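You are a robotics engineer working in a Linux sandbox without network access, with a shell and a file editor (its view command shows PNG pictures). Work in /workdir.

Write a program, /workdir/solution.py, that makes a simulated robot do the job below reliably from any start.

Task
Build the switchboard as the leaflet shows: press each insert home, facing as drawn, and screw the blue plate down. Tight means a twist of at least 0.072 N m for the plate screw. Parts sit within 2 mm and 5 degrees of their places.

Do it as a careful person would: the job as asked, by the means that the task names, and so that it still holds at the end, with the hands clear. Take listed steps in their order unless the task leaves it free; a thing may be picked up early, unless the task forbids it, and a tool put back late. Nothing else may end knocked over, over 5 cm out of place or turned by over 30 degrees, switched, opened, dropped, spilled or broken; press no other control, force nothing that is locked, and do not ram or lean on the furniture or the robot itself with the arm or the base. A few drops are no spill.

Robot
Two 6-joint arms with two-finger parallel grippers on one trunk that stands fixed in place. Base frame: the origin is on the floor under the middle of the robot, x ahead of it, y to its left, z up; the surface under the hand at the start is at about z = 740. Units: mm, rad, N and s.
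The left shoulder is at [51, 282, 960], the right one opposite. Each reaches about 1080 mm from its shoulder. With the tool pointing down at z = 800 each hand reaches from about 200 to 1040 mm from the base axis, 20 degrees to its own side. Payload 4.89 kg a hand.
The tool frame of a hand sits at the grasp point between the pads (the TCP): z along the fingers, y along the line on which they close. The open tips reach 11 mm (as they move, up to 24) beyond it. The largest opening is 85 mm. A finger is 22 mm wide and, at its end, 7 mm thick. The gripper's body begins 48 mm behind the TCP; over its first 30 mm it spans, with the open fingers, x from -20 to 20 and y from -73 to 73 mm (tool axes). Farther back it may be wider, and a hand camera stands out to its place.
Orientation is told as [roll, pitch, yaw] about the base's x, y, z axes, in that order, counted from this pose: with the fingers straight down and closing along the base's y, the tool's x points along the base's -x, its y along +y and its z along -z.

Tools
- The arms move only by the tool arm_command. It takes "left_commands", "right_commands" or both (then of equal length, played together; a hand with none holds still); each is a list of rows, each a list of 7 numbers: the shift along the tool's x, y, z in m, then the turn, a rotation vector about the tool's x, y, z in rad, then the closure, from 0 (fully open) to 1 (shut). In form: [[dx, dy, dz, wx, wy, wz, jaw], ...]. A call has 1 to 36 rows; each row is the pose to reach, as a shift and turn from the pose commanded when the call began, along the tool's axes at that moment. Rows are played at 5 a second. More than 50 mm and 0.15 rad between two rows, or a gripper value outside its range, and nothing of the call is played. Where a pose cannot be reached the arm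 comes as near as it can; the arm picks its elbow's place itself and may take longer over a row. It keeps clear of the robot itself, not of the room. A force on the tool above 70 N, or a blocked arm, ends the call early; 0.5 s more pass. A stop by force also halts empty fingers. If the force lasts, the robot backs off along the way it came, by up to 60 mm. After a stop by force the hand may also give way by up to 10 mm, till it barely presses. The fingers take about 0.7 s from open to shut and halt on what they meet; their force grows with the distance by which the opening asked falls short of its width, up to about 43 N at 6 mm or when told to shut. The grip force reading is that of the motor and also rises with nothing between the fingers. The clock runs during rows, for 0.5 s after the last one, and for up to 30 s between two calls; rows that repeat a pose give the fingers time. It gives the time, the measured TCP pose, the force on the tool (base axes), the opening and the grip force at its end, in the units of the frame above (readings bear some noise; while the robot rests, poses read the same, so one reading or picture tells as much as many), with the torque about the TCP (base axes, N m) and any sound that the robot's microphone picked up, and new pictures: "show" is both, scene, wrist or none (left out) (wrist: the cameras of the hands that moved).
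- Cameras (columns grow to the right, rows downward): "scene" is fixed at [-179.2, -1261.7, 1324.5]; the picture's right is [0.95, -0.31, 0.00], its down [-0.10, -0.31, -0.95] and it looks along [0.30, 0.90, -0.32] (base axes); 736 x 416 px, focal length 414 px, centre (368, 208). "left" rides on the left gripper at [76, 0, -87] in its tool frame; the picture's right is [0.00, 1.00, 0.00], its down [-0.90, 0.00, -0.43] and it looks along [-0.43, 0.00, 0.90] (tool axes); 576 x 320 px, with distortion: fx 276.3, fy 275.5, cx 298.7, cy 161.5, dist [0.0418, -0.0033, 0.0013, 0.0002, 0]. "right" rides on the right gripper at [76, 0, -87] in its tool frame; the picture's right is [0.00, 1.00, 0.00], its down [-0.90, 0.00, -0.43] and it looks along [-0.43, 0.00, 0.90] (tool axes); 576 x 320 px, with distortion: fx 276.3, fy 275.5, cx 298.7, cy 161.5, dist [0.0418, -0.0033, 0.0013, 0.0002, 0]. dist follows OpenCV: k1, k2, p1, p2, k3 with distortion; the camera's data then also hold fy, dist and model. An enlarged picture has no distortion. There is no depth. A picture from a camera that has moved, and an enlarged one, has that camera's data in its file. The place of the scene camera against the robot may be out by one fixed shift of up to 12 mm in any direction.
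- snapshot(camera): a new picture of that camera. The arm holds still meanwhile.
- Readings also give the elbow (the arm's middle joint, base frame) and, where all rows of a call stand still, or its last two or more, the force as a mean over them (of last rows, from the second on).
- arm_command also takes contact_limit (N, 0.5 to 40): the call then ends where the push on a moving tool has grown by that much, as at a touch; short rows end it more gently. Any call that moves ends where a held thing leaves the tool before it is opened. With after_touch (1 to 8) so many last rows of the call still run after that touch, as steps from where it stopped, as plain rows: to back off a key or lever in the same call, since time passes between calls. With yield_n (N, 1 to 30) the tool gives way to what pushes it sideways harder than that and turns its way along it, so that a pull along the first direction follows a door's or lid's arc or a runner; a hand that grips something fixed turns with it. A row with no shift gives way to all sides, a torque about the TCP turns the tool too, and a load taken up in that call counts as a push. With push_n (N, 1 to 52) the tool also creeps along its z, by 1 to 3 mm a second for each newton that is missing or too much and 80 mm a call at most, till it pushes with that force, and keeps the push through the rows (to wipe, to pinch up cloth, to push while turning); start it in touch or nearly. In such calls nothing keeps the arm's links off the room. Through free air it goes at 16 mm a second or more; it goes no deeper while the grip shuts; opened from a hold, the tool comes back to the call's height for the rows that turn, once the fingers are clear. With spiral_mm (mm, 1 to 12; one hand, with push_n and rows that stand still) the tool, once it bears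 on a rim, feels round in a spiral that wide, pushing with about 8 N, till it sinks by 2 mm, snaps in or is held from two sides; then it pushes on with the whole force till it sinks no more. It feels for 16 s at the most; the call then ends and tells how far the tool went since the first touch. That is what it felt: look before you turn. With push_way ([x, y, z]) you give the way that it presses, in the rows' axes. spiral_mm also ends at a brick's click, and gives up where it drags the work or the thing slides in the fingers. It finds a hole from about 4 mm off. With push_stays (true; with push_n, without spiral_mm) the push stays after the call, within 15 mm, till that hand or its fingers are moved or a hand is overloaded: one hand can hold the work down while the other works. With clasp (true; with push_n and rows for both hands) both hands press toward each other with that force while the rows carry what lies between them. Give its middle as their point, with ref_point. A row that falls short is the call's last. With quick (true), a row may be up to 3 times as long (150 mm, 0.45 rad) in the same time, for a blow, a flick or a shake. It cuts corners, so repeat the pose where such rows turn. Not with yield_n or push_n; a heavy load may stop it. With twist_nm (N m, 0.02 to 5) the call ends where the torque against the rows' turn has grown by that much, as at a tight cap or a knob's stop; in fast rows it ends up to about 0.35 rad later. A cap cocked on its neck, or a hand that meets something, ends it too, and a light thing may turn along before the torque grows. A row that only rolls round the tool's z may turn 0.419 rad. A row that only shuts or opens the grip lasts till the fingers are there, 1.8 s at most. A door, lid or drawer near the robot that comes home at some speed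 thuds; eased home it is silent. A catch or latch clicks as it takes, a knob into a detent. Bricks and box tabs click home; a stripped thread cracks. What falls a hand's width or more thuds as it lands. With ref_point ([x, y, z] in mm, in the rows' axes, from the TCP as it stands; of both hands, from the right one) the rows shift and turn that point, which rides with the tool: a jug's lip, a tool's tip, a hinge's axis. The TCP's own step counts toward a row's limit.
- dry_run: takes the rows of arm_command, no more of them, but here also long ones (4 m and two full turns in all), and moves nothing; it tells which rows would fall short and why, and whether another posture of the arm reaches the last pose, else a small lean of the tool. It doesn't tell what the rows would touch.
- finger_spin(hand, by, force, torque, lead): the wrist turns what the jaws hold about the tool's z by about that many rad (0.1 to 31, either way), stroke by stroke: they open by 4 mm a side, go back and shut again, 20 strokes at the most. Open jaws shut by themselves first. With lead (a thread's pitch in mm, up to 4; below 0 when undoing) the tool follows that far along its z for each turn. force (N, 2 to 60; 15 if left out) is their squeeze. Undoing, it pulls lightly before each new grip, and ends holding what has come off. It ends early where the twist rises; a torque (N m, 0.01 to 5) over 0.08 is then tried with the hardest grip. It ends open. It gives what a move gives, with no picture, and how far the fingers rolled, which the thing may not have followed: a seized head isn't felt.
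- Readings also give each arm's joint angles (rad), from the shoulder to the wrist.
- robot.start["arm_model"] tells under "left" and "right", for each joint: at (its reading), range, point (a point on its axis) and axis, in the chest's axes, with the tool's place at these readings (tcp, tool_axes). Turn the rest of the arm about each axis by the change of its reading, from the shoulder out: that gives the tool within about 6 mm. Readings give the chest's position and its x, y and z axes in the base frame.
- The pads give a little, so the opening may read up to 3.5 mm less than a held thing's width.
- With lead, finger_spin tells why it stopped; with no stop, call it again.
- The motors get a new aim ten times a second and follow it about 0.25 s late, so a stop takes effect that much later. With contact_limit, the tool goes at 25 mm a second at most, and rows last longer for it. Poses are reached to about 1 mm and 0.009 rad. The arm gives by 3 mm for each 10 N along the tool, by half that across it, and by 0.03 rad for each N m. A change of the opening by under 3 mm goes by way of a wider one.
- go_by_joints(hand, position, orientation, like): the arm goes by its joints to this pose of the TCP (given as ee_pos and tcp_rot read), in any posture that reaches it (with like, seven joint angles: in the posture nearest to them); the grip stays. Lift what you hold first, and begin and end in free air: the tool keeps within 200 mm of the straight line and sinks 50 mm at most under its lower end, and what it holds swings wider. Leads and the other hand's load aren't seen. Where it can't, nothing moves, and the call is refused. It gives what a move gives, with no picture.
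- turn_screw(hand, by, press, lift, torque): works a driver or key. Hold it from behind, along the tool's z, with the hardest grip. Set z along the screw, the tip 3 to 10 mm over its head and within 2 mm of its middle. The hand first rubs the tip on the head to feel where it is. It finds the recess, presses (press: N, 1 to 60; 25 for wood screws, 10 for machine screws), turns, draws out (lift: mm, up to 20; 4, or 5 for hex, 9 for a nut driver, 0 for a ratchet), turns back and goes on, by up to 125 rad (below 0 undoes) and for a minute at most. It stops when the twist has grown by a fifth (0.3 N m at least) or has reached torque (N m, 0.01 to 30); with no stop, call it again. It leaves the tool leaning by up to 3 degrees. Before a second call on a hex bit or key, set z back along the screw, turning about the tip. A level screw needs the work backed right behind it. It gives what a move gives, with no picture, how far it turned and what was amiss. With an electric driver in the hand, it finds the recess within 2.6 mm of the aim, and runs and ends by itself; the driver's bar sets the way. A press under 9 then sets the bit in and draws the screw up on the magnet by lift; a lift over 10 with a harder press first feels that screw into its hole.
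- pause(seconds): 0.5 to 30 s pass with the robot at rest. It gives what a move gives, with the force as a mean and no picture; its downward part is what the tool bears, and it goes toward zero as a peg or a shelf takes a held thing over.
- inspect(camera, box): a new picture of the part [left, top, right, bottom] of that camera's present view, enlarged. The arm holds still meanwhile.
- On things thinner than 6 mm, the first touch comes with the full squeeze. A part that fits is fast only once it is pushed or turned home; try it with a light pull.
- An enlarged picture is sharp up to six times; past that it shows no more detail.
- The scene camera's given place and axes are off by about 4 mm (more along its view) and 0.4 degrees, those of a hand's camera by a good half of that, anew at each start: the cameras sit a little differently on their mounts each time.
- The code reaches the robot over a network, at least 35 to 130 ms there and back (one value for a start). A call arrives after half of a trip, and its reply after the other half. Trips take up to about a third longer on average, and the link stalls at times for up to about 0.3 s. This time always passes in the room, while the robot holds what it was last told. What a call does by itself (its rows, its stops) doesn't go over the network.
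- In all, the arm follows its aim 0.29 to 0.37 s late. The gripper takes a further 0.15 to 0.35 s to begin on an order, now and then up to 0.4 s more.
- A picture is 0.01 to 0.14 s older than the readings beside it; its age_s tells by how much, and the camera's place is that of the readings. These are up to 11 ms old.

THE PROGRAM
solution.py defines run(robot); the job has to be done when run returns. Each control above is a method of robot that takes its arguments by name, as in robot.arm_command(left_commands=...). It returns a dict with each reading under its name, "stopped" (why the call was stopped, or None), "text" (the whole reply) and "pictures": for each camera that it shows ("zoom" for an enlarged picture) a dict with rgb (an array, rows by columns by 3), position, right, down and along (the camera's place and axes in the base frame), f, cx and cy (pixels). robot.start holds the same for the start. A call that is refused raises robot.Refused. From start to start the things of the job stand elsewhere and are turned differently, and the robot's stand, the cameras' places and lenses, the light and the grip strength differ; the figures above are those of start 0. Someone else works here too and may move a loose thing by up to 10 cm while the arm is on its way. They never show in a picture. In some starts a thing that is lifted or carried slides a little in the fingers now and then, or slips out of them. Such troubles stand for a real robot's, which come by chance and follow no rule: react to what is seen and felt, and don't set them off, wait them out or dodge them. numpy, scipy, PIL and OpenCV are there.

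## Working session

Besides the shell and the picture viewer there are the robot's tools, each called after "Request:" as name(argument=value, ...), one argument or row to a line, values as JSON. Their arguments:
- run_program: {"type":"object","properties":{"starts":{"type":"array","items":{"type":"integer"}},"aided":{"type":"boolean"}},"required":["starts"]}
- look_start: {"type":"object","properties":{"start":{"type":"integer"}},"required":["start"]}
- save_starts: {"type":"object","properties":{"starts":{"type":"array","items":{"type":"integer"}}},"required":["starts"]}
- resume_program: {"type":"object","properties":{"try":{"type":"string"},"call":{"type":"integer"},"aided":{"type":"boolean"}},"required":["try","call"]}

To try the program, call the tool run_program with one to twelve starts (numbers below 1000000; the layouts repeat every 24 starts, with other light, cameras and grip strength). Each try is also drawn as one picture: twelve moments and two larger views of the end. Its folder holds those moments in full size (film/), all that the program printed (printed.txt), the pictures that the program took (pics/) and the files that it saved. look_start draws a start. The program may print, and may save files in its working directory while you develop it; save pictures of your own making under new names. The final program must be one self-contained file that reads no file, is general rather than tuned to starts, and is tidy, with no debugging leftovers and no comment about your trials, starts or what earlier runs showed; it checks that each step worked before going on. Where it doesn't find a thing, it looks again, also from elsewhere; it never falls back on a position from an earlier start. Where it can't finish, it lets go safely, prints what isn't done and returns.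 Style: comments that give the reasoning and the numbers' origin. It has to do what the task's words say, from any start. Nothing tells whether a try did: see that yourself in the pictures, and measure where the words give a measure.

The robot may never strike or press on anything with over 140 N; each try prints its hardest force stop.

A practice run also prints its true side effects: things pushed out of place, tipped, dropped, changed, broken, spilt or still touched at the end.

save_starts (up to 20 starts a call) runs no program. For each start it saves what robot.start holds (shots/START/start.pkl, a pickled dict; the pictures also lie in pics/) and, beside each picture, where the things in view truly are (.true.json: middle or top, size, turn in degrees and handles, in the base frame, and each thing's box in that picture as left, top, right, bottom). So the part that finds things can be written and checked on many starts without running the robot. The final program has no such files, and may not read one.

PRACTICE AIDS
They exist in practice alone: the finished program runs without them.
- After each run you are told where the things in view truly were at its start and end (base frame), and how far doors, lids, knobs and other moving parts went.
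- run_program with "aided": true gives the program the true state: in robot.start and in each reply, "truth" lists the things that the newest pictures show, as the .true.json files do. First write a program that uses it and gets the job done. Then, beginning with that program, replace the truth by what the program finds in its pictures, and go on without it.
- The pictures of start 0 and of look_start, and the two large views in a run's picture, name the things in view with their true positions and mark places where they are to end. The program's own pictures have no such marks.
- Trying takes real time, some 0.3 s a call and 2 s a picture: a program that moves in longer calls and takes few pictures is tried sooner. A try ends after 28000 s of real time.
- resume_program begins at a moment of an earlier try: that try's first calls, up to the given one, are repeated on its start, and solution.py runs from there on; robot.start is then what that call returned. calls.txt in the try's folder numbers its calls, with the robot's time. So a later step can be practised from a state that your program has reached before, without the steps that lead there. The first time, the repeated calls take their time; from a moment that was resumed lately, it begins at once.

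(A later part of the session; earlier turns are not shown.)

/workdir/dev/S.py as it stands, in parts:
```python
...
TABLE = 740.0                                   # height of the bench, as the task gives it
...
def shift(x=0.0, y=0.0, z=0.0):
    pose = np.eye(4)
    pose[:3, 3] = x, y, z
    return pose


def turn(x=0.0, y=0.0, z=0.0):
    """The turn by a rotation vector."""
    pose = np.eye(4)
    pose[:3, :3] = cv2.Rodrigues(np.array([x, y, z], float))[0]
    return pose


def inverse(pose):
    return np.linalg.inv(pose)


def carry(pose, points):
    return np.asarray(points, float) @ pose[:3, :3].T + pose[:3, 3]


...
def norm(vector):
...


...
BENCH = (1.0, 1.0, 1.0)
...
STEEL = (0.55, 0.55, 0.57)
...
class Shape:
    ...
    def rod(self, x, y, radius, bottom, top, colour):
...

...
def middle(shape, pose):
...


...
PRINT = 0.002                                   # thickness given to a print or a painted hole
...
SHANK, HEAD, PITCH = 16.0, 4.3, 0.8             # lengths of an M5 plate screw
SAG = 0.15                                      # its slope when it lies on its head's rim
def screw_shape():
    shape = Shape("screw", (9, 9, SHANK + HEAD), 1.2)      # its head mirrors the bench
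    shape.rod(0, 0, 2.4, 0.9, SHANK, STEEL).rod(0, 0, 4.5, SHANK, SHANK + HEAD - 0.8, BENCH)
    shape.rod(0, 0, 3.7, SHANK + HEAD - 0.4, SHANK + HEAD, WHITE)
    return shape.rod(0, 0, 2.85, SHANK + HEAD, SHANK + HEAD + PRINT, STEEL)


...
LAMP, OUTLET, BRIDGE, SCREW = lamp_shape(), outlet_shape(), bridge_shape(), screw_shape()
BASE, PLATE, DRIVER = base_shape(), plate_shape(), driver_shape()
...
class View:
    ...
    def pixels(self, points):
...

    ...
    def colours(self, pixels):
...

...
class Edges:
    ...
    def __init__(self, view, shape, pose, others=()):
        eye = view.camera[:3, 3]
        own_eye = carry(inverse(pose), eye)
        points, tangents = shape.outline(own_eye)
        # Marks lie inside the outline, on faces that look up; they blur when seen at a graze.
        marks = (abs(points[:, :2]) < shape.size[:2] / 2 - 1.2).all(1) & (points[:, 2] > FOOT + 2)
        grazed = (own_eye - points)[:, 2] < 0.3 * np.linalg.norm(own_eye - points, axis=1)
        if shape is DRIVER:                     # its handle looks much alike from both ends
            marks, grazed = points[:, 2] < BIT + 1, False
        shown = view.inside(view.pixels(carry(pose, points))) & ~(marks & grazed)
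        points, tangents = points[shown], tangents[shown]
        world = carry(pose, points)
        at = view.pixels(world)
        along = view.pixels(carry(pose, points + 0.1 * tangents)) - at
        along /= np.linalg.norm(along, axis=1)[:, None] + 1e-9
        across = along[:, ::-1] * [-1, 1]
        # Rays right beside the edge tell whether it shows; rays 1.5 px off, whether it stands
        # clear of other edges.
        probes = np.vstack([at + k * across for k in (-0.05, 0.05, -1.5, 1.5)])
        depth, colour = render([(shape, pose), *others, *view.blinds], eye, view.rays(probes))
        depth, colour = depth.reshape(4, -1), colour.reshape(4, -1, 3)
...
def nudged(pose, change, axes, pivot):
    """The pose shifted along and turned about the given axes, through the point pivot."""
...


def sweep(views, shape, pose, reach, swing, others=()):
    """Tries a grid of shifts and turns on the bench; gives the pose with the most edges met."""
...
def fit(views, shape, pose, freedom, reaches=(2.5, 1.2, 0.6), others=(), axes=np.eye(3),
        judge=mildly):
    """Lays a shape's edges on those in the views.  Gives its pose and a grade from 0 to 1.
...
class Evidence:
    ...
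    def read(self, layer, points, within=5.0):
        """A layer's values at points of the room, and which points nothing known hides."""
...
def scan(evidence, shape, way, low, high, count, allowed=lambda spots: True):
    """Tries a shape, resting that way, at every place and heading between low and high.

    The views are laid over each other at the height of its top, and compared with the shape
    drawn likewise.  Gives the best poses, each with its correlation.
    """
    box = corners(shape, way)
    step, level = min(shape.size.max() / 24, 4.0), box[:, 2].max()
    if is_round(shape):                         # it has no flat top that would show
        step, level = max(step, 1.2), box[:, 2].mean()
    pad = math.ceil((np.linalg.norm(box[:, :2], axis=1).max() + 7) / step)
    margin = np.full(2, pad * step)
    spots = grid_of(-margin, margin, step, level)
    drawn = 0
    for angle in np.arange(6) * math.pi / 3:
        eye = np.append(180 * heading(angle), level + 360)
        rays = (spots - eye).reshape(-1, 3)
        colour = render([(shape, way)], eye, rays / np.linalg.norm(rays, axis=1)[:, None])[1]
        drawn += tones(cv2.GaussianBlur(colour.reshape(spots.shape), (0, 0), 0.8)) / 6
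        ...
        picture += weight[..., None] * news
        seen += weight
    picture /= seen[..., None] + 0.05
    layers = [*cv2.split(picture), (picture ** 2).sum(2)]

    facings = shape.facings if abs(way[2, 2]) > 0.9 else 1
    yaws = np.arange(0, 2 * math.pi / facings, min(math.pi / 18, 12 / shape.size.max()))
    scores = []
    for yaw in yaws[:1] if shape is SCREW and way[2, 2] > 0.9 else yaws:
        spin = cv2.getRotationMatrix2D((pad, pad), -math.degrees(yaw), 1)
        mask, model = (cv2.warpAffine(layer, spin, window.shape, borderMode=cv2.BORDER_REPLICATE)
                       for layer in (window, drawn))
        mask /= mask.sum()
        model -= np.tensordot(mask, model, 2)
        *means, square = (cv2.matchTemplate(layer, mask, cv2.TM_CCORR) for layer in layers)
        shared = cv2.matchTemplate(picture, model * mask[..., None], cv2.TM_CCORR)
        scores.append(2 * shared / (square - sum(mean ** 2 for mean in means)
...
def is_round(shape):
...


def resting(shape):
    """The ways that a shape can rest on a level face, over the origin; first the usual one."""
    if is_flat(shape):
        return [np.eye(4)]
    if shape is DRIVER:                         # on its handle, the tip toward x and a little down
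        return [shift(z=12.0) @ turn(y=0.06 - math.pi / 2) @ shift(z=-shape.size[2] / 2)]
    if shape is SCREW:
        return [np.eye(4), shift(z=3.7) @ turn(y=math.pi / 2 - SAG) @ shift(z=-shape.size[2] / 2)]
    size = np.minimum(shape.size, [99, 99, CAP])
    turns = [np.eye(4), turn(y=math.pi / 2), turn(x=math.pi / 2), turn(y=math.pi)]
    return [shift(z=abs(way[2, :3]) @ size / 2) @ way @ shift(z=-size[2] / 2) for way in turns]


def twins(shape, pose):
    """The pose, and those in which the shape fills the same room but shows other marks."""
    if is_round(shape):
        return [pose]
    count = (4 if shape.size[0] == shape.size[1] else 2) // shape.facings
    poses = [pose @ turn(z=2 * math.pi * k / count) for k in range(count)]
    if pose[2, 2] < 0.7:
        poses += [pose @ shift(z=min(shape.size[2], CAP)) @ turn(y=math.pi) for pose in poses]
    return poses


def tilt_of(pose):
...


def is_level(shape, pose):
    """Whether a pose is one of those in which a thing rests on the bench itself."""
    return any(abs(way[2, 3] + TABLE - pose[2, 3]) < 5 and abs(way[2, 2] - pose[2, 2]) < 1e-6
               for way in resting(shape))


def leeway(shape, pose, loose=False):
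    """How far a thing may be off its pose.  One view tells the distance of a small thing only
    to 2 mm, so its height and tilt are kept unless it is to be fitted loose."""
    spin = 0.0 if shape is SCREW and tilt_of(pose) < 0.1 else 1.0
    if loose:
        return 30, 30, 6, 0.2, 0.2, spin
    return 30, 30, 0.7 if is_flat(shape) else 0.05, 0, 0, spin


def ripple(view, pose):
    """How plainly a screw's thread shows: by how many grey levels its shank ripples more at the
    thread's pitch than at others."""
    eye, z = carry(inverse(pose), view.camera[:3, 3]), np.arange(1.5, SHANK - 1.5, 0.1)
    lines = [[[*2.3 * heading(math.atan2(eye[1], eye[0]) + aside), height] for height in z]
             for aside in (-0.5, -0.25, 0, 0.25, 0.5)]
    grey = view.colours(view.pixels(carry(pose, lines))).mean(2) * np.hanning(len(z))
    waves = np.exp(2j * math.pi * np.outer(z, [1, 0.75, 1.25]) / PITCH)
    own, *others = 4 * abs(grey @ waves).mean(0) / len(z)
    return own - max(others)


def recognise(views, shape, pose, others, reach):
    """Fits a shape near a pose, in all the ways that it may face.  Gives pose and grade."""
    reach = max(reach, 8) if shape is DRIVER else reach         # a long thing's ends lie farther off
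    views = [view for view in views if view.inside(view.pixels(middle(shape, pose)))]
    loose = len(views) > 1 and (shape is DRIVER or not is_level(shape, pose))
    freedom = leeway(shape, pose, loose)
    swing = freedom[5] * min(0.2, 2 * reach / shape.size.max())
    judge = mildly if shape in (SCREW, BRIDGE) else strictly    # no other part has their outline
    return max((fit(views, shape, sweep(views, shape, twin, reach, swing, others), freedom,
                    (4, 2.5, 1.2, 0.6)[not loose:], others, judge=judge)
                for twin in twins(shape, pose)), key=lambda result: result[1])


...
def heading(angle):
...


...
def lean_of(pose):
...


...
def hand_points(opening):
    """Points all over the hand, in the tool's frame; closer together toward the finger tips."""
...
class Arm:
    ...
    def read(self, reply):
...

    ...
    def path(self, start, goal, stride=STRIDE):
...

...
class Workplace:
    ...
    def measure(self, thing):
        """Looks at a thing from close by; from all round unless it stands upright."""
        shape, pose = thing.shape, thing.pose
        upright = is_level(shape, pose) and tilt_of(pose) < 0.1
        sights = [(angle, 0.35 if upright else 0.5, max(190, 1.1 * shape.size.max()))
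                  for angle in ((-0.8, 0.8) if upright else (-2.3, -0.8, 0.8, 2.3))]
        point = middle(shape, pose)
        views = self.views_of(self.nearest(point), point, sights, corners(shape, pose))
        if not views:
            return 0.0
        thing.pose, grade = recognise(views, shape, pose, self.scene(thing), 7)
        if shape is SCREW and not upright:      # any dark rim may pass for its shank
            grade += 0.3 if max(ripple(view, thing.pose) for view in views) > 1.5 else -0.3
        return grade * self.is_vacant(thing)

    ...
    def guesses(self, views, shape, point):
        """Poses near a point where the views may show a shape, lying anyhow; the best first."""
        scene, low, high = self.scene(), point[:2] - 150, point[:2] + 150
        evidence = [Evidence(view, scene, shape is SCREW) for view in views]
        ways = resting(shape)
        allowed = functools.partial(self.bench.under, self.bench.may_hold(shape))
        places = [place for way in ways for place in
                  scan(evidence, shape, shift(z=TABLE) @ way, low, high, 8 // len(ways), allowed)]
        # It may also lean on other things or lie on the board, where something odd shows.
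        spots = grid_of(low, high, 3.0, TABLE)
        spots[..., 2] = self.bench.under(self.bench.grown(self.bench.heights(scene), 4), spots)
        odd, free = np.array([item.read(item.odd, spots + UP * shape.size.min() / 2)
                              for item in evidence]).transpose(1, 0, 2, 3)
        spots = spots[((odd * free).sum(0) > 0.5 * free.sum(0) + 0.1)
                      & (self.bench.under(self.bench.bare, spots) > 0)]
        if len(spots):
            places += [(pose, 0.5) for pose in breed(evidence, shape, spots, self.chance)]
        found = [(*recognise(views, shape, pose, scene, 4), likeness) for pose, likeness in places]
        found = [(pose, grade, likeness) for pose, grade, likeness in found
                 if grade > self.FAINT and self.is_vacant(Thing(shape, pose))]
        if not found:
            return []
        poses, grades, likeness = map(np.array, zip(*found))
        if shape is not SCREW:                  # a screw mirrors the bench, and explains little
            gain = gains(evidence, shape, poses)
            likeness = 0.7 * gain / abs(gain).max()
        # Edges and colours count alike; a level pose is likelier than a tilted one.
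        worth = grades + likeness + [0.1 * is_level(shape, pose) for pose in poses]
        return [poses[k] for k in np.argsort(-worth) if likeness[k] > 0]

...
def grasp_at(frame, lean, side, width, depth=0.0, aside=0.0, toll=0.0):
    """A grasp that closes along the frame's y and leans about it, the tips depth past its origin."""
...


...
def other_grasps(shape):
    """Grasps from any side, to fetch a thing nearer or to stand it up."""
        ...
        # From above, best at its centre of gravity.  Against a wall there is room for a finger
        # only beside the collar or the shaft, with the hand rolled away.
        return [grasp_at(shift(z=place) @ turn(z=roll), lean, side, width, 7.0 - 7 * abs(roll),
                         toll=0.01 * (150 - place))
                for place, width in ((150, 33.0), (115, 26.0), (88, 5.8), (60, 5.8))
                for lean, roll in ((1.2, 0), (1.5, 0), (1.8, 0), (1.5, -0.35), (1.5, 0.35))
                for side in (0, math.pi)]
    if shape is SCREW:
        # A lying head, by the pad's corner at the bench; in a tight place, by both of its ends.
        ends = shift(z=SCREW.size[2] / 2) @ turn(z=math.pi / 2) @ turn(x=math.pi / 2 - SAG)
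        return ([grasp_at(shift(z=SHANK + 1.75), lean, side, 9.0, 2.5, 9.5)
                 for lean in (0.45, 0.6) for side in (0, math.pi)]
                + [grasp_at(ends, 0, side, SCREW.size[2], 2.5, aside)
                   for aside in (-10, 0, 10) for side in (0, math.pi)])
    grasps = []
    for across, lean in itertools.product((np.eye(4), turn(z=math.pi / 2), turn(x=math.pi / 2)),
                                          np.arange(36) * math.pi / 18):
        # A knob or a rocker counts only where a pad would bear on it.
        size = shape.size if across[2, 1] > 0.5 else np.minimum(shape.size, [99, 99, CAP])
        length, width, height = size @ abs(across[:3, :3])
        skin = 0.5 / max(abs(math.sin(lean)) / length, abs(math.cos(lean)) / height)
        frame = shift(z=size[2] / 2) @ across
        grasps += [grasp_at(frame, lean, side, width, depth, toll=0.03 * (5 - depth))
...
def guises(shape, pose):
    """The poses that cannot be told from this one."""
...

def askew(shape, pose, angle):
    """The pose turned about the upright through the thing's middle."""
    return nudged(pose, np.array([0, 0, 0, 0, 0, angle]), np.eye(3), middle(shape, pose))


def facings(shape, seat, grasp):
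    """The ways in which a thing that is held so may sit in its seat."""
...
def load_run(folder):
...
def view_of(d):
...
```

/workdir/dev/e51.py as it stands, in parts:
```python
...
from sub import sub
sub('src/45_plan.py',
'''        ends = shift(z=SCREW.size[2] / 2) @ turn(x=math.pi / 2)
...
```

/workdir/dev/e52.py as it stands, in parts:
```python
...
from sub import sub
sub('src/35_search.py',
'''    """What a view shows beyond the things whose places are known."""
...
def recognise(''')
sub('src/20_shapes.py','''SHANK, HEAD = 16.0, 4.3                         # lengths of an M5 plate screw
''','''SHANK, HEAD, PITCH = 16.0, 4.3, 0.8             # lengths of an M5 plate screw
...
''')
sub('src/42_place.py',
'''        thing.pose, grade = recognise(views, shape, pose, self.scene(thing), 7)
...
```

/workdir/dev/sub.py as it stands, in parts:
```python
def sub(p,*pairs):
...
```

```bash
cd /workdir && cat dev/v1.py; sed -n 64,76p runs/036_start13/out.txt | cut -c1-200; sed -n 165,177p runs/036_start4/out.txt | cut -c1-60,400-700;  sed -n 168,177p runs/036_start4/out.txt | cut -c1-200; sed -n 214,217p runs/036_start4/out.txt | cut -c1-200; sed -n 250,251p runs/036_start4/out.txt | cut -c1-200; sed -n 64,69p runs/036_start8/out.txt | cut -c1-200
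```

```text
import sys; sys.path.insert(0,'dev')
from S import *
from mont import mont
# usage: v1.py folder out cols scale n...
V=load_run(sys.argv[1]); ns=[int(a) for a in sys.argv[5:]]
ims=[cv2.imdecode(V[n]['jpg'],1) for n in ns]
print([i.shape for i in ims])
mont(ims,int(sys.argv[3]),sys.argv[2],['v%d'%n for n in ns],float(sys.argv[4]))
  242       rec [v40 v41] screw (854.1 -271.6 740.0 y-0.0 t0.0) d [ 4.5 -0.1 -0. ] 0.0 g0.51
  242    < measure screw(854.1 -271.6 740.0 y-0.0 t0.0) -> 0.51 
  242   < plan screw [Plan(0.06 right None w9  seat(114.0 66.0 21.0 y50.3 t0.0)) Plan(0.06 right None w9  seat(114.0 66.0 21.0 y-129.7 t0.0)) Plan(0.20 right None w9  seat(114.0 -66.0 21.0 y-95.3 t0.0
  242   > pick Plan(0.07 right screw(854.1 -271.6 740.0 y-0.0 t0.0) w9 [854.1 -271.6 777.6 y-0 l0.00] seat(114.0 66.0 21.0 y50.3 t0.0))
  248      rec [v42] screw (852.7 -271.8 740.0 y-0.0 t0.0) d [-1.4 -0.2  0. ] 0.0 g0.67
  254    < servo (852.7 -271.8 777.6 y-0.0 t180.0) 0.60 0.02 -> None [-0.2  0.1  0.6]
  254      fit [v43] screw (853.6 -271.5 740.0 y-0.0 t0.0) d [0.8 0.3 0. ] 0.0 g0.62
  255    < servo (853.6 -271.5 777.6 y-0.0 t180.0) 1.00 0.04 -> None [-1.  -0.2 -0.6]
  257    < grip 0 -> None tq-0.03 [852.6 -271.7 777.1 y0 l0.00] F[ 0.7 -0.5  0.5] w4.0  
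  259    < grip 17.00 -> None tq0.05 [852.6 -271.7 777.1 y0 l0.00] F[-0.2  0.3 -0.3] w16.7  
  259   ! pick the fingers closed to 4 mm, not 9
The screw: the fingers closed to 4 mm, not 9; trying again.
  259   > recover
  666       rec [v107 v108 v109 v110] screw (732.0 -84.2 742
  666    < measure screw(732.0 -84.2 742.2 y-59.3 t81.4) -> 
  666   < plan screw [Plan(0.05 right None w9  seat(114.0 -6.76 right screw(732.0 -84.2 742.2 y-59.3 t81.4) w20 [745.7 -87.8 765.3 y31 l0.00] spot(740.0 -150.0 742.2 y90.0 t81.4)) 
  666   > pick Plan(11.76 right screw(732.0 -84.2 742.2 y-59
  686      rec [v111] screw (731.0 -83.6 742.2 y126.7 t81.4)
  693    < servo (745.0 -85.7 765.3 y36.7 t180.0) 0.60 0.02 
  693      fit [v112] screw (731.8 -84.2 742.2 y124.4 t81.4)
  694    < servo (745.7 -86.8 765.3 y34.4 t180.0) 1.00 0.04 
  696    < grip 0 -> None tq0.08 [746.7 -87.1 768.8 y35 l0.0
  698    < grip 28.30 -> None tq0.01 [746.6 -87.0 769.0 y35 
  698   ! pick the fingers closed to 4 mm, not 20
The screw: the fingers closed to 4 mm, not 20; trying again.
  698   > recover
  666   > pick Plan(11.76 right screw(732.0 -84.2 742.2 y-59.3 t81.4) w20 [745.7 -87.8 765.3 y31 l0.00] spot(740.0 -150.0 742.2 y90.0 t81.4))
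  686      rec [v111] screw (731.0 -83.6 742.2 y126.7 t81.4) d [-0.2  1.2  0. ] 5.9 g0.68
  693    < servo (745.0 -85.7 765.3 y36.7 t180.0) 0.60 0.02 -> None [ 0.2  0.2 -0.3]
  693      fit [v112] screw (731.8 -84.2 742.2 y124.4 t81.4) d [ 0.5 -0.8 -0. ] 2.2 g0.59
  694    < servo (745.7 -86.8 765.3 y34.4 t180.0) 1.00 0.04 -> None [-0.1  0.4  0.5]
  696    < grip 0 -> None tq0.08 [746.7 -87.1 768.8 y35 l0.00] F[ 0.4 -1.2  5. ] w4.1  
  698    < grip 28.30 -> None tq0.01 [746.6 -87.0 769.0 y35 l0.00] F[ 0.1 -0.6  0.6] w27.9  
  698   ! pick the fingers closed to 4 mm, not 20
The screw: the fingers closed to 4 mm, not 20; trying again.
  698   > recover
  797    < guesses [v122 v123 v124] screw [734.5 -87.8 740. ] -> [(731.4 -81.0 740.0 y-0.0 t0.0) (733.7 -83.8 742.2 y129.9 t81.4) (723.8 -33.1 742.2 y-51.3 t81.4) (817.4 -162.5 742.2 y103.4 t81.4) (73
  812       rec [v125 v126] screw (733.6 -85.6 740.0 y-0.0 t0.0) d [ 2.2 -4.6  0. ] 0.0 g0.30
  812    < measure screw(733.6 -85.6 740.0 y-0.0 t0.0) -> 0.30 
  832       rec [v127 v128 v129 v130] screw (734.7 -85.1 742.2 y137.4 t81.4) d [ 0.1 -2.3 -0. ] 7.4 g0.33
  932       rec [v145 v146] screw (467.5 52.6 740.0 y-0.0 t0.0) d [-0.1  2.6  0. ] 0.0 g0.43
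  932    < measure screw(467.5 52.6 740.0 y-0.0 t0.0) -> 0.43 
  209   < plan screw [Plan(0.07 right None w9  seat(114.0 66.0 21.0 y50.3 t0.0)) Plan(0.07 right None w9  seat(114.0 66.0 21.0 y-129.7 t0.0)) Plan(0.20 right None w9  seat(-114.0 -66.0 21.0 y-69.7 t0.
  209   > pick Plan(5.22 right screw(538.9 -39.1 742.2 y69.3 t81.4) w9 [549.5 -11.1 764.9 y69 l0.97] spot(540.0 0.0 740.0 y-150.0 t0.0))
  225      rec [v34] screw (539.0 -37.3 742.2 y-111.3 t81.4) d [0.2 1.8 0. ] 0.6 g0.60
  232   ! pick the right arm stopped short (stopped in row 10 (right hand): the force on the tool changed by as much as was asked; the commanded pose now lies on the row's line, as far along as the to
The screw: the right arm stopped short (stopped in row 10 (right hand): the force on the tool changed by as much as was asked; the commanded pose now lies on the row's line, as far along as the tool g
  232   > recover
```

```bash
cd /workdir && python3 dev/v1.py runs/036_start13 /tmp/a.png 4 0.6 40 41 42 43 && python3 dev/v1.py runs/036_start4 /tmp/b.png 4 0.55 27 28 29 111 112 125 126 127 128 145 146 && python3 -c "
import cv2,numpy as np
a=cv2.imread('/tmp/a.png');b=cv2.imread('/tmp/b.png');w=max(a.shape[1],b.shape[1])
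p=lambda i:np.pad(i,((0,0),(0,w-i.shape[1]),(0,0)))
cv2.imwrite('/tmp/a.png',np.vstack([p(a),p(b)]));print(a.shape,b.shape)"
```

```text
[(320, 576, 3), (320, 576, 3), (320, 576, 3), (320, 576, 3)]
[(320, 576, 3), (320, 576, 3), (320, 576, 3), (320, 576, 3), (320, 576, 3), (320, 576, 3), (320, 576, 3), (320, 576, 3), (320, 576, 3), (320, 576, 3), (320, 576, 3)]
(192, 1384, 3) (528, 1268, 3)
```

View /tmp/a.png

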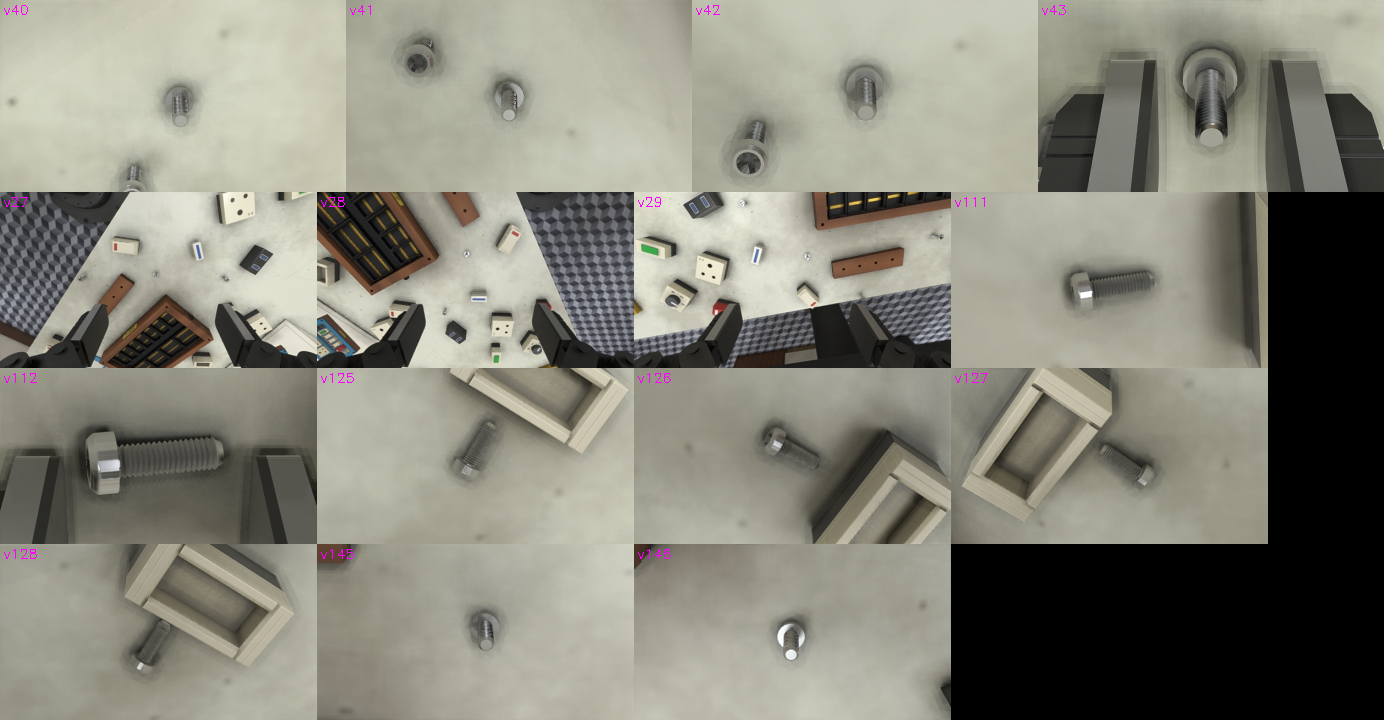

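```bash
cd /workdir && cat > /tmp/e.py <<'EOF'
import sys; sys.path.insert(0,'dev')
from sub import sub
sub('src/35_search.py',
'''        return [np.eye(4), shift(z=3.7) @ turn(y=math.pi / 2 - SAG) @ shift(z=-shape.size[2] / 2)]
''','''        return [np.eye(4), shift(z=3.7) @ turn(y=math.pi / 2 - SAG) @ shift(z=-shape.size[2] / 2),
                shift(z=shape.size[2]) @ turn(y=math.pi)]
''',
'''    if is_round(shape):
        return [pose]
''','''    if shape is DRIVER:
        return [pose]
    if shape is SCREW:                          # end for end
        return [pose, askew(shape, pose, math.pi) if not is_plumb(pose)
                else pose @ resting(shape)[2]]
''',
'''yaws[:1] if shape is SCREW and way[2, 2] > 0.9 else yaws''','''yaws[:1] if shape is SCREW and is_plumb(way) else yaws''',
'''def is_level(shape, pose):''','''def is_plumb(pose):
    return abs(pose[2, 2]) > 0.995


def is_level(shape, pose):''',
'''shape is SCREW and tilt_of(pose) < 0.1 else 1.0''','''shape is SCREW and is_plumb(pose) else 1.0''')
EOF
python3 /tmp/e.py; dev/mk.sh
cat > dev/t46.py <<'EOF'
import sys,re,glob; sys.path.insert(0,'dev')
from S import *
import S
def cases():
    for s in 1,4,8,10,13,21:
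        L=open('runs/036_start%d/out.txt'%s).read().split('\n'); V=load_run('runs/036_start%d'%s)
        for a,b in zip(L,L[1:]):
            if '< measure screw(' in b and ' rec [' in a:
                ns=[int(x) for x in re.findall(r'v(\d+)',a.split(']')[0])]
                x,y,z,yaw,t=map(float,re.search(r'screw\((\S+) (\S+) (\S+) y(\S+) t(\S+)\)',b).groups())
                pose=shift(x,y,z)@turn(z=math.radians(yaw))@turn(y=math.radians(t))
                yield s,ns,[view_of(V[n]) for n in ns],pose,float(b.split('->')[1])
if __name__=='__main__':
  for s,ns,W,pose,g0 in cases():
    out=[]
    for tw in twins(SCREW,pose):
        fr=leeway(SCREW,tw); R=[]
        def judge(m,o): R.append((m,o)); return o
        p,g=fit(W,SCREW,sweep(W,SCREW,tw,7,fr[5]*0.2,W[0].scene),fr,(2.5,1.2,0.6),W[0].scene,judge=judge)
        m,o=R[0] if R else (0,0)
        out.append('%s m%.2f o%.2f r%4.1f'%(middle(SCREW,p)[:2].round(),m,o,max(ripple(v,p) for v in W)))
    print(s,ns[0],'t%.0f'%math.degrees(tilt_of(pose)),'%.2f'%g0,' | '.join(out))
EOF
python3 dev/t46.py
```

```text
1 16 t0 0.84 [512.  82.] m0.94 o0.74 r 0.2 | [511.  85.] m0.50 o0.39 r-0.1
1 18 t0 0.83 [451.  27.] m0.94 o0.72 r-0.2 | [453.  30.] m0.50 o0.53 r 0.1
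1 20 t0 0.86 [ 599. -277.] m0.97 o0.75 r 0.3 | [ 597. -274.] m0.50 o0.33 r 0.1
1 22 t0 0.86 [ 435. -219.] m0.97 o0.76 r 0.2 | [ 438. -217.] m0.50 o0.54 r 0.2
1 30 t81 0.99 [496.  50.] m0.48 o0.50 r10.7 | [500.  50.] m0.10 o0.40 r 5.5
1 49 t81 0.80 [732.  15.] m0.50 o0.45 r10.7 | [730.  13.] m0.47 o0.48 r 3.1
1 68 t81 0.75 [ 783. -109.] m0.40 o0.43 r13.4 | [ 782. -110.] m0.52 o0.43 r 2.0
4 16 t0 0.83 [ 456. -176.] m0.97 o0.69 r 0.9 | [ 459. -174.] m0.50 o0.41 r-0.0
4 18 t0 0.80 [ 466. -145.] m0.97 o0.68 r 0.6 | [ 469. -143.] m0.50 o0.52 r 0.1
4 20 t0 0.82 [358. -44.] m0.97 o0.68 r 0.4 | [360. -42.] m0.50 o0.57 r 0.2
4 22 t0 0.71 [577. 136.] m0.91 o0.50 r 0.2 | [581. 139.] m0.50 o0.43 r-0.1
4 30 t81 -0.00 [600.  23.] m0.35 o0.09 r 0.0 | [593.  24.] m0.38 o0.15 r-0.0
4 34 t81 -0.05 [407.  79.] m0.28 o0.19 r 0.0 | [408.  79.] m0.29 o0.14 r-0.0
4 38 t81 -0.07 [493. 132.] m0.16 o0.32 r 0.1 | [493. 132.] m0.23 o0.34 r-0.1
4 45 t81 -0.03 [ 390. -232.] m0.32 o0.17 r 0.1 | [ 386. -234.] m0.43 o0.26 r-0.0
4 49 t0 0.25 [ 386. -232.] m0.17 o0.33 r-0.0 | [ 381. -238.] m0.50 o0.34 r 0.0
4 51 t81 -0.05 [ 390. -233.] m0.14 o0.22 r-0.0 | [ 389. -232.] m0.25 o0.13 r 0.0
4 58 t81 -0.06 [602.  24.] m0.17 o0.46 r 0.0 | [594.  25.] m0.19 o0.44 r 0.0
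4 62 t81 -0.08 [667.  72.] m0.14 o0.31 r-0.0 | [664.  68.] m0.29 o0.38 r 0.5
4 66 t81 0.03 [725.  82.] m0.41 o0.31 r 0.0 | [725.  80.] m0.09 o0.25 r 0.0
4 73 t81 0.09 [534. 290.] m0.29 o0.49 r-0.0 | [531. 292.] m0.33 o0.48 r 0.1
4 77 t0 0.17 [539. 286.] m0.34 o0.48 r-0.0 | [538. 286.] m0.50 o0.28 r-0.0
4 79 t81 0.14 [531. 292.] m0.41 o0.46 r-0.0 | [534. 290.] m0.30 o0.45 r 0.1
4 86 t81 0.01 [693. -67.] m0.31 o0.46 r 0.0 | [695. -70.] m0.23 o0.50 r 0.0
4 90 t81 0.08 [715. -41.] m0.45 o0.34 r 0.0 | [716. -41.] m0.23 o0.36 r-0.0
4 94 t81 -0.12 [723. -37.] m0.10 o0.26 r-0.0 | [727. -40.] m0.10 o0.30 r 0.8
4 107 t81 0.77 [737. -93.] m0.49 o0.48 r 6.4 | [738. -95.] m0.37 o0.41 r-0.1
4 116 t81 0.75 [734. -88.] m0.37 o0.51 r 6.0 | [735. -90.] m0.44 o0.39 r 0.5
4 125 t0 0.30 [734. -86.] m0.06 o0.54 r 0.0 | [732. -89.] m0.50 o0.44 r 0.0
4 127 t81 0.03 [732. -84.] m0.40 o0.38 r 0.3 | [731. -82.] m0.37 o0.38 r 5.8
4 131 t81 -0.05 [727. -39.] m0.43 o0.28 r-0.0 | [728. -40.] m0.31 o0.36 r 0.0
4 138 t0 0.21 [ 834. -261.] m0.11 o0.29 r-0.1 | [ 836. -261.] m0.50 o0.35 r-0.1
4 140 t0 0.14 [ 819. -159.] m0.14 o0.11 r-1.3 | [ 815. -157.] m0.50 o0.11 r-0.0
4 145 t0 0.43 [467.  53.] m0.31 o0.48 r-0.1 | [468.  53.] m0.50 o0.89 r-0.1
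4 147 t81 -0.00 [607.  23.] m0.67 o0.56 r 0.0 | [607.  23.] m0.24 o0.80 r 0.0
4 151 t81 0.02 [ 386. -234.] m0.34 o0.23 r 0.4 | [ 390. -234.] m0.32 o0.18 r 0.0
4 164 t0 0.83 [ 741. -159.] m0.94 o0.70 r 0.2 | [ 740. -156.] m0.50 o0.49 r 0.4
8 16 t0 0.83 [ 791. -264.] m0.86 o0.79 r-0.4 | [ 789. -263.] m0.50 o0.56 r-0.2
8 18 t0 0.87 [789.  21.] m0.97 o0.75 r 0.4 | [786.  22.] m0.50 o0.41 r 0.2
8 20 t0 0.88 [ 578. -192.] m0.97 o0.79 r 0.1 | [ 581. -191.] m0.50 o0.64 r 0.4
8 22 t0 0.81 [ 476. -231.] m0.83 o0.79 r 0.2 | [ 479. -230.] m0.50 o0.60 r-0.1
8 30 t81 0.74 [542. -30.] m0.48 o0.44 r 9.5 | [541. -28.] m0.61 o0.40 r 1.0
8 38 t81 0.74 [543. -29.] m0.57 o0.50 r10.7 | [541. -29.] m0.57 o0.37 r 3.0
8 57 t0 0.87 [541. -42.] m0.94 o0.81 r 0.1 | [541. -38.] m0.50 o0.38 r 0.3
8 70 t0 0.77 [543.  -1.] m0.77 o0.77 r-0.3 | [543.   2.] m0.50 o0.35 r 1.1
10 16 t0 0.83 [ 886. -131.] m0.97 o0.70 r-0.1 | [ 888. -132.] m0.50 o0.31 r-0.1
10 18 t0 0.75 [639.  58.] m0.91 o0.55 r 0.0 | [643.  58.] m0.50 o0.27 r-0.0
10 20 t0 0.80 [ 613. -212.] m0.91 o0.68 r 0.1 | [ 616. -211.] m0.50 o0.58 r-0.1
10 22 t0 0.86 [616. -79.] m0.97 o0.76 r 0.0 | [615. -82.] m0.50 o0.44 r-0.1
10 30 t81 0.62 [ 589. -293.] m0.33 o0.48 r 5.4 | [ 588. -293.] m0.34 o0.43 r 2.0
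10 34 t0 0.32 [ 586. -285.] m0.03 o0.61 r 0.0 | [ 585. -289.] m0.50 o0.39 r-0.0
10 36 t81 0.74 [ 588. -294.] m0.53 o0.34 r 2.3 | [ 588. -292.] m0.37 o0.35 r 6.6
10 45 t81 0.68 [ 588. -292.] m0.42 o0.32 r 6.0 | [ 588. -295.] m0.39 o0.36 r 1.6
10 64 t81 0.64 [ 582. -219.] m0.32 o0.47 r 4.7 | [ 580. -219.] m0.32 o0.51 r 0.3
10 68 t0 0.28 [ 579. -222.] m0.28 o0.35 r-0.0 | [ 579. -220.] m0.50 o0.50 r-0.1
10 70 t81 0.15 [ 582. -220.] m0.42 o0.45 r-0.2 | [ 582. -219.] m0.26 o0.44 r 5.6
10 89 t0 0.87 [ 861. -120.] m0.97 o0.78 r 0.0 | [ 864. -121.] m0.50 o0.32 r 0.0
13 16 t0 0.80 [618. -86.] m0.91 o0.69 r-0.1 | [618. -83.] m0.50 o0.45 r-0.2
13 18 t0 0.82 [ 867. -299.] m0.97 o0.68 r-0.3 | [ 868. -300.] m0.50 o0.58 r 0.6
13 20 t0 0.72 [ 606. -296.] m0.91 o0.52 r 0.1 | [ 609. -295.] m0.50 o0.55 r 0.1
13 22 t0 0.32 [812. -12.] m0.23 o0.42 r 0.0 | [811. -17.] m0.50 o0.33 r-0.0
13 24 t0 0.32 [758. 103.] m0.20 o0.46 r 0.0 | [757. 102.] m0.50 o0.32 r-0.0
13 26 t0 0.77 [571. 132.] m0.88 o0.65 r-0.1 | [570. 136.] m0.50 o0.42 r-0.1
13 34 t81 0.03 [ 886. -182.] m0.32 o0.34 r-0.1 | [ 889. -186.] m0.19 o0.40 r 1.6
13 38 t0 0.29 [ 881. -175.] m0.17 o0.39 r 0.1 | [ 879. -181.] m0.50 o0.38 r 0.2
13 40 t0 0.51 [ 854. -272.] m0.23 o0.75 r 0.9 | [ 854. -272.] m0.50 o0.82 r 0.3
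13 47 t81 0.01 [ 885. -182.] m0.23 o0.35 r 0.0 | [ 890. -187.] m0.29 o0.32 r 0.7
13 51 t0 0.61 [ 854. -272.] m0.61 o0.63 r 0.0 | [ 854. -272.] m0.50 o0.80 r 0.0
13 53 t81 0.08 [ 854. -269.] m0.36 o0.28 r 0.3 | [ 854. -268.] m0.10 o0.34 r-0.4
13 62 t81 -0.02 [ 886. -182.] m0.32 o0.33 r-0.0 | [ 889. -186.] m0.24 o0.33 r 1.1
13 66 t0 0.56 [ 854. -273.] m0.42 o0.70 r-0.2 | [ 854. -272.] m0.50 o0.85 r 0.0
13 68 t81 -0.13 [ 954. -419.] m0.20 o0.30 r 0.1 | [ 955. -411.] m0.19 o0.26 r 0.2
13 75 t81 0.02 [ 890. -187.] m0.26 o0.30 r 0.1 | [ 885. -183.] m0.28 o0.29 r 0.0
13 79 t0 0.47 [ 854. -272.] m0.42 o0.62 r 0.1 | [ 854. -272.] m0.50 o0.90 r-0.1
13 81 t81 0.18 [ 969. -117.] m0.50 o0.40 r 0.0 | [ 969. -126.] m0.50 o0.49 r 0.1
13 87 t81 -0.02 [ 885. -183.] m0.23 o0.33 r-0.0 | [ 888. -185.] m0.24 o0.34 r 1.7
13 91 t0 0.53 [ 855. -271.] m0.45 o0.69 r 0.1 | [ 854. -272.] m0.50 o0.82 r 0.2
13 93 t81 -0.00 [ 890. -187.] m0.31 o0.31 r 1.5 | [ 886. -182.] m0.28 o0.32 r-0.0
13 108 t0 0.88 [ 860. -280.] m0.97 o0.79 r-0.1 | [ 853. -274.] m0.50 o0.58 r-0.1
13 121 t81 0.74 [ 907. -286.] m0.52 o0.55 r 9.7 | [ 906. -287.] m0.69 o0.49 r 3.7
13 130 t81 0.88 [ 906. -280.] m0.46 o0.57 r 9.6 | [ 905. -281.] m0.60 o0.38 r 2.8
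21 16 t0 0.82 [562.  96.] m0.91 o0.74 r 0.4 | [561. 100.] m0.50 o0.45 r-0.0
21 18 t0 0.22 [644. 127.] m0.25 o0.19 r 0.0 | [645. 127.] m0.50 o0.31 r-0.1
21 26 t0 0.80 [578. 159.] m0.94 o0.70 r 0.4 | [578. 163.] m0.50 o0.44 r-0.0
```

```bash
cd /workdir && cat > /tmp/e.py <<'EOF'
import sys; sys.path.insert(0,'dev')
from sub import sub
ASKEW='''def askew(shape, pose, angle):
    """The pose turned about the upright through the thing's middle."""
    return nudged(pose, np.array([0, 0, 0, 0, 0, angle]), np.eye(3), middle(shape, pose))


'''
sub('src/45_plan.py',ASKEW,'',
'''        # A lying head, by the pad's corner at the bench; in a tight place, by both of its ends.
        ends = shift(z=SCREW.size[2] / 2) @ turn(z=math.pi / 2) @ turn(x=math.pi / 2 - SAG)
        return ([grasp_at(shift(z=SHANK + 1.75), lean, side, 9.0, 2.5, 9.5)
                 for lean in (0.45, 0.6) for side in (0, math.pi)]
                + [grasp_at(ends, 0, side, SCREW.size[2], 2.5, aside)
                   for aside in (-10, 0, 10) for side in (0, math.pi)])
''','''        # To be stood up, or laid down from its head, it is taken by the pads' corner that is at
        # the bench while it lies.  In a tight place it is taken from above, across or by its ends.
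        head, level = shift(z=SHANK + 1.75), math.pi / 2 - SAG
        ends = shift(z=SCREW.size[2] / 2) @ turn(z=math.pi / 2) @ turn(x=level)
        holds = ([(head, 0.45, 9.0, 9.5), (head, 0.6, 9.0, 9.5), (shift(z=3), 2.3, 4.8, -8)]
                 + [(*hold, aside) for hold in ((head, level, 9.0), (ends, 0, SCREW.size[2]))
                    for aside in (-6, 0, 6)])
        return [grasp_at(frame, lean, side, width, 2.5, aside, toll=0.03 * width)
                for frame, lean, width, aside in holds for side in (0, math.pi)]
''')
sub('src/35_search.py','def twins(shape, pose):',ASKEW+'def twins(shape, pose):',
'''    return max((fit(views, shape, sweep(views, shape, twin, reach, swing, others), freedom,
                    (4, 2.5, 1.2, 0.6)[not loose:], others, judge=judge)
                for twin in twins(shape, pose)), key=lambda result: result[1])
''','''    fits = [fit(views, shape, sweep(views, shape, twin, reach, swing, others), freedom,
                (4, 2.5, 1.2, 0.6)[not loose:], others, judge=judge) for twin in twins(shape, pose)]
    if shape is SCREW and not is_plumb(pose):   # its edges fit end for end, too
        return max(fits, key=lambda result: result[1] + 0.1 * ripple(views, result[0]))
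    return max(fits, key=lambda result: result[1])
''',
'''def ripple(view, pose):
    """How plainly a screw's thread shows: by how many grey levels its shank ripples more at the
    thread's pitch than at others."""
    eye, z = carry(inverse(pose), view.camera[:3, 3]), np.arange(1.5, SHANK - 1.5, 0.1)
    lines = [[[*2.3 * heading(math.atan2(eye[1], eye[0]) + aside), height] for height in z]
             for aside in (-0.5, -0.25, 0, 0.25, 0.5)]
    grey = view.colours(view.pixels(carry(pose, lines))).mean(2) * np.hanning(len(z))
    waves = np.exp(2j * math.pi * np.outer(z, [1, 0.75, 1.25]) / PITCH)
    own, *others = 4 * abs(grey @ waves).mean(0) / len(z)
    return own - max(others)
''','''def ripple(views, pose):
    """How plainly a screw's thread shows in the best view: by how many grey levels its shank
    ripples more at the thread's pitch than at others."""
    z, best = np.arange(1.5, SHANK - 1.5, 0.1), 0.0
    waves = np.exp(2j * math.pi * np.outer(z, [1, 0.75, 1.25]) / PITCH)
    for view in views:
        eye = carry(inverse(pose), view.camera[:3, 3])
        lines = [[[*2.3 * heading(math.atan2(eye[1], eye[0]) + aside), height] for height in z]
                 for aside in (-0.5, -0.25, 0, 0.25, 0.5)]
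        grey = view.colours(view.pixels(carry(pose, lines))).mean(2) * np.hanning(len(z))
        own, *others = 4 * abs(grey @ waves).mean(0) / len(z)
        best = max(best, own - max(others))
    return best
''')
sub('src/42_place.py',
'''        if shape is SCREW and not upright:      # any dark rim may pass for its shank
            grade += 0.3 if max(ripple(view, thing.pose) for view in views) > 1.5 else -0.3
''','''        if shape is SCREW and not is_plumb(pose):       # any dark rim may pass for its shank
            grade += 0.3 if ripple(views, thing.pose) > 2 else -0.3
''',
'''        places = [place for way in ways for place in
                  scan(evidence, shape, shift(z=TABLE) @ way, low, high, 8 // len(ways), allowed)]
''','''        count = 4 if shape is SCREW else 8 // len(ways)
        places = [place for way in ways for place in
                  scan(evidence, shape, shift(z=TABLE) @ way, low, high, count, allowed)]
''')
sub('src/20_shapes.py',
'''    shape.rod(0, 0, 2.4, 0.9, SHANK, STEEL).rod(0, 0, 4.5, SHANK, SHANK + HEAD - 0.8, BENCH)
''','''    shape.rod(0, 0, 1.8, 0, PRINT, BENCH).rod(0, 0, 2.4, 0.9, SHANK, STEEL)
    shape.rod(0, 0, 4.5, SHANK, SHANK + HEAD - 0.8, BENCH)
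''','# its head mirrors the bench','# its ends mirror the bench')
sub('src/30_vision.py',
'''        grazed = (own_eye - points)[:, 2] < 0.3 * np.linalg.norm(own_eye - points, axis=1)
''','''        grazed = abs(own_eye - points)[:, 2] < 0.3 * np.linalg.norm(own_eye - points, axis=1)
        if shape is SCREW:                      # standing on its head, it shows its tip
            marks |= points[:, 2] < 0.5
''')
sub('dev/t46.py','max(ripple(v,p) for v in W)','ripple(W,p)',"for s,ns,W,pose,g0 in cases():","for s,ns,W,pose,g0 in cases():\n    if not is_plumb(pose) and g0<0.4: continue")
EOF
python3 /tmp/e.py; dev/mk.sh; python3 dev/t46.py | cut -c1-100
cat > dev/t47.py <<'EOF'
import sys; sys.path.insert(0,'dev')
from S import *
for g in other_grasps(SCREW)[::2]:
    out=[]
    for way in resting(SCREW):
        t=min((p@g.tool for p in guises(SCREW,way)),key=lambda t:abs(t[2,1])*3+norm(lean_of(t)))
        out.append('l%.2f low%.1f'%(norm(lean_of(t)),carry(t,hand_points(round(g.width)))[:,2].min()))
    print(g.width,out)
EOF
python3 dev/t47.py
```

```text
1 16 t0 0.84 [512.  82.] m0.94 o0.74 r 0.2 | [511.  85.] m0.33 o0.36 r 0.0
1 18 t0 0.83 [451.  27.] m0.94 o0.72 r 0.0 | [453.  30.] m0.24 o0.55 r 0.1
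1 20 t0 0.86 [ 599. -277.] m0.97 o0.75 r 0.3 | [ 602. -277.] m0.36 o0.40 r 0.1
1 22 t0 0.86 [ 435. -219.] m0.97 o0.76 r 0.2 | [ 438. -217.] m0.37 o0.53 r 0.2
1 30 t81 0.99 [496.  50.] m0.51 o0.48 r10.8 | [500.  50.] m0.13 o0.42 r 5.5
1 49 t81 0.80 [732.  14.] m0.48 o0.49 r 9.6 | [730.  13.] m0.33 o0.50 r 3.0
1 68 t81 0.75 [ 783. -109.] m0.35 o0.46 r13.3 | [ 783. -110.] m0.64 o0.43 r 2.1
4 16 t0 0.83 [ 456. -176.] m0.97 o0.69 r 0.9 | [ 458. -176.] m0.63 o0.45 r 0.2
4 18 t0 0.80 [ 466. -145.] m0.97 o0.68 r 0.6 | [ 469. -143.] m0.20 o0.53 r 0.1
4 20 t0 0.82 [358. -44.] m0.97 o0.68 r 0.4 | [360. -42.] m0.24 o0.56 r 0.3
4 22 t0 0.71 [577. 136.] m0.91 o0.50 r 0.2 | [581. 139.] m0.32 o0.42 r 0.0
4 49 t0 0.25 [ 386. -232.] m0.17 o0.33 r 0.0 | [ 382. -238.] m0.32 o0.34 r 0.0
4 77 t0 0.17 [539. 286.] m0.34 o0.48 r 0.0 | [538. 286.] m0.33 o0.29 r 0.0
4 107 t81 0.77 [737. -93.] m0.48 o0.48 r 6.4 | [738. -95.] m0.39 o0.43 r 0.0
4 116 t81 0.75 [734. -88.] m0.41 o0.50 r 5.9 | [735. -90.] m0.48 o0.40 r 0.5
4 125 t0 0.30 [734. -86.] m0.06 o0.54 r 0.0 | [732. -84.] m0.42 o0.44 r 0.0
4 138 t0 0.21 [ 834. -261.] m0.11 o0.29 r 0.0 | [ 836. -261.] m0.11 o0.37 r 0.0
4 140 t0 0.14 [ 819. -159.] m0.14 o0.11 r 0.0 | [ 815. -154.] m0.18 o0.10 r 0.0
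4 145 t0 0.43 [467.  53.] m0.31 o0.48 r 0.0 | [468.  53.] m0.93 o0.88 r 0.0
4 164 t0 0.83 [ 741. -159.] m0.94 o0.70 r 0.2 | [ 740. -156.] m0.07 o0.48 r 0.4
8 16 t0 0.83 [ 791. -264.] m0.86 o0.79 r 0.0 | [ 789. -263.] m0.50 o0.58 r 0.0
8 18 t0 0.87 [789.  21.] m0.97 o0.75 r 0.4 | [786.  22.] m0.24 o0.46 r 0.0
8 20 t0 0.88 [ 578. -192.] m0.97 o0.79 r 0.1 | [ 581. -191.] m0.37 o0.64 r 0.4
8 22 t0 0.81 [ 476. -231.] m0.83 o0.79 r 0.2 | [ 479. -230.] m0.46 o0.60 r 0.0
8 30 t81 0.74 [543. -29.] m0.37 o0.44 r 8.8 | [541. -28.] m0.48 o0.42 r 1.1
8 38 t81 0.74 [543. -29.] m0.53 o0.49 r10.7 | [542. -33.] m0.18 o0.46 r 6.3
8 57 t0 0.87 [541. -42.] m0.94 o0.81 r 0.1 | [541. -39.] m0.24 o0.38 r 0.0
8 70 t0 0.77 [543.  -1.] m0.77 o0.77 r 0.0 | [543.   3.] m0.36 o0.38 r 0.3
10 16 t0 0.83 [ 886. -131.] m0.97 o0.70 r 0.0 | [ 889. -133.] m0.27 o0.39 r 0.0
10 18 t0 0.75 [639.  58.] m0.91 o0.55 r 0.0 | [639.  62.] m0.20 o0.22 r 0.0
10 20 t0 0.80 [ 613. -212.] m0.91 o0.68 r 0.1 | [ 616. -211.] m0.37 o0.57 r 0.0
10 22 t0 0.86 [616. -79.] m0.97 o0.76 r 0.0 | [615. -82.] m0.41 o0.44 r 0.0
10 30 t81 0.62 [ 589. -293.] m0.42 o0.47 r 5.4 | [ 588. -293.] m0.33 o0.42 r 2.0
10 34 t0 0.32 [ 586. -285.] m0.03 o0.61 r 0.0 | [ 585. -289.] m0.19 o0.38 r 0.0
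10 36 t81 0.74 [ 588. -294.] m0.37 o0.33 r 2.2 | [ 588. -292.] m0.35 o0.37 r 6.6
10 45 t81 0.68 [ 588. -292.] m0.38 o0.31 r 6.0 | [ 588. -295.] m0.40 o0.36 r 1.6
10 64 t81 0.64 [ 582. -219.] m0.36 o0.47 r 4.7 | [ 580. -219.] m0.24 o0.55 r 0.6
10 68 t0 0.28 [ 579. -222.] m0.28 o0.35 r 0.0 | [ 579. -221.] m0.30 o0.52 r 0.0
10 89 t0 0.87 [ 861. -120.] m0.97 o0.78 r 0.0 | [ 864. -121.] m0.20 o0.34 r 0.0
13 16 t0 0.80 [618. -86.] m0.91 o0.69 r 0.0 | [618. -83.] m0.16 o0.44 r 0.0
13 18 t0 0.82 [ 867. -299.] m0.97 o0.68 r 0.0 | [ 868. -300.] m0.41 o0.52 r 0.8
13 20 t0 0.72 [ 606. -296.] m0.91 o0.52 r 0.1 | [ 609. -295.] m0.36 o0.55 r 0.1
13 22 t0 0.32 [812. -12.] m0.23 o0.42 r 0.0 | [812. -15.] m0.18 o0.44 r 0.3
13 24 t0 0.32 [758. 103.] m0.20 o0.46 r 0.0 | [757. 102.] m0.27 o0.32 r 0.0
13 26 t0 0.77 [571. 132.] m0.88 o0.65 r 0.0 | [570. 136.] m0.30 o0.40 r 0.0
13 38 t0 0.29 [ 881. -175.] m0.17 o0.39 r 0.1 | [ 879. -181.] m0.07 o0.39 r 0.2
13 40 t0 0.51 [ 854. -272.] m0.23 o0.75 r 0.9 | [ 854. -272.] m0.92 o0.82 r 0.3
13 51 t0 0.61 [ 854. -272.] m0.61 o0.63 r 0.0 | [ 854. -272.] m0.82 o0.82 r 0.5
13 66 t0 0.56 [ 854. -273.] m0.42 o0.70 r 0.0 | [ 854. -272.] m0.93 o0.86 r 0.0
13 79 t0 0.47 [ 854. -272.] m0.42 o0.62 r 0.1 | [ 854. -272.] m0.77 o0.90 r 0.0
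13 91 t0 0.53 [ 855. -271.] m0.45 o0.69 r 0.1 | [ 854. -272.] m0.56 o0.82 r 0.2
13 108 t0 0.88 [ 860. -280.] m0.97 o0.79 r 0.0 | [ 853. -273.] m0.46 o0.57 r 0.0
13 121 t81 0.74 [ 907. -286.] m0.60 o0.56 r 9.7 | [ 906. -287.] m0.62 o0.47 r 3.7
13 130 t81 0.88 [ 906. -280.] m0.51 o0.56 r 9.7 | [ 905. -281.] m0.57 o0.38 r 2.7
21 16 t0 0.82 [562.  96.] m0.91 o0.74 r 0.4 | [561. 100.] m0.23 o0.41 r 0.0
21 18 t0 0.22 [644. 127.] m0.25 o0.19 r 0.0 | [649. 127.] m0.25 o0.22 r 0.0
21 26 t0 0.80 [578. 159.] m0.94 o0.70 r 0.4 | [578. 163.] m0.23 o0.42 r 0.0
9.0 ['l0.45 low5.9', 'l0.97 low-18.7', 'l2.69 low-202.1']
9.0 ['l0.60 low3.4', 'l0.82 low1.0', 'l2.54 low-190.4']
4.8 ['l2.30 low-163.3', 'l0.88 low-2.0', 'l0.84 low-2.4']
9.0 ['l1.42 low-3.0', 'l0.00 low1.8', 'l1.72 low-126.1']
9.0 ['l1.42 low-8.9', 'l0.00 low1.8', 'l1.72 low-120.2']
9.0 ['l1.42 low-14.8', 'l0.00 low1.8', 'l1.72 low-114.3']
20.3 ['l1.42 low-51.6', 'l0.00 low0.7', 'l1.72 low-76.9']
20.3 ['l1.42 low-51.6', 'l0.00 low0.7', 'l1.72 low-76.9']
20.3 ['l1.42 low-51.6', 'l0.00 low0.7', 'l1.72 low-76.9']
```

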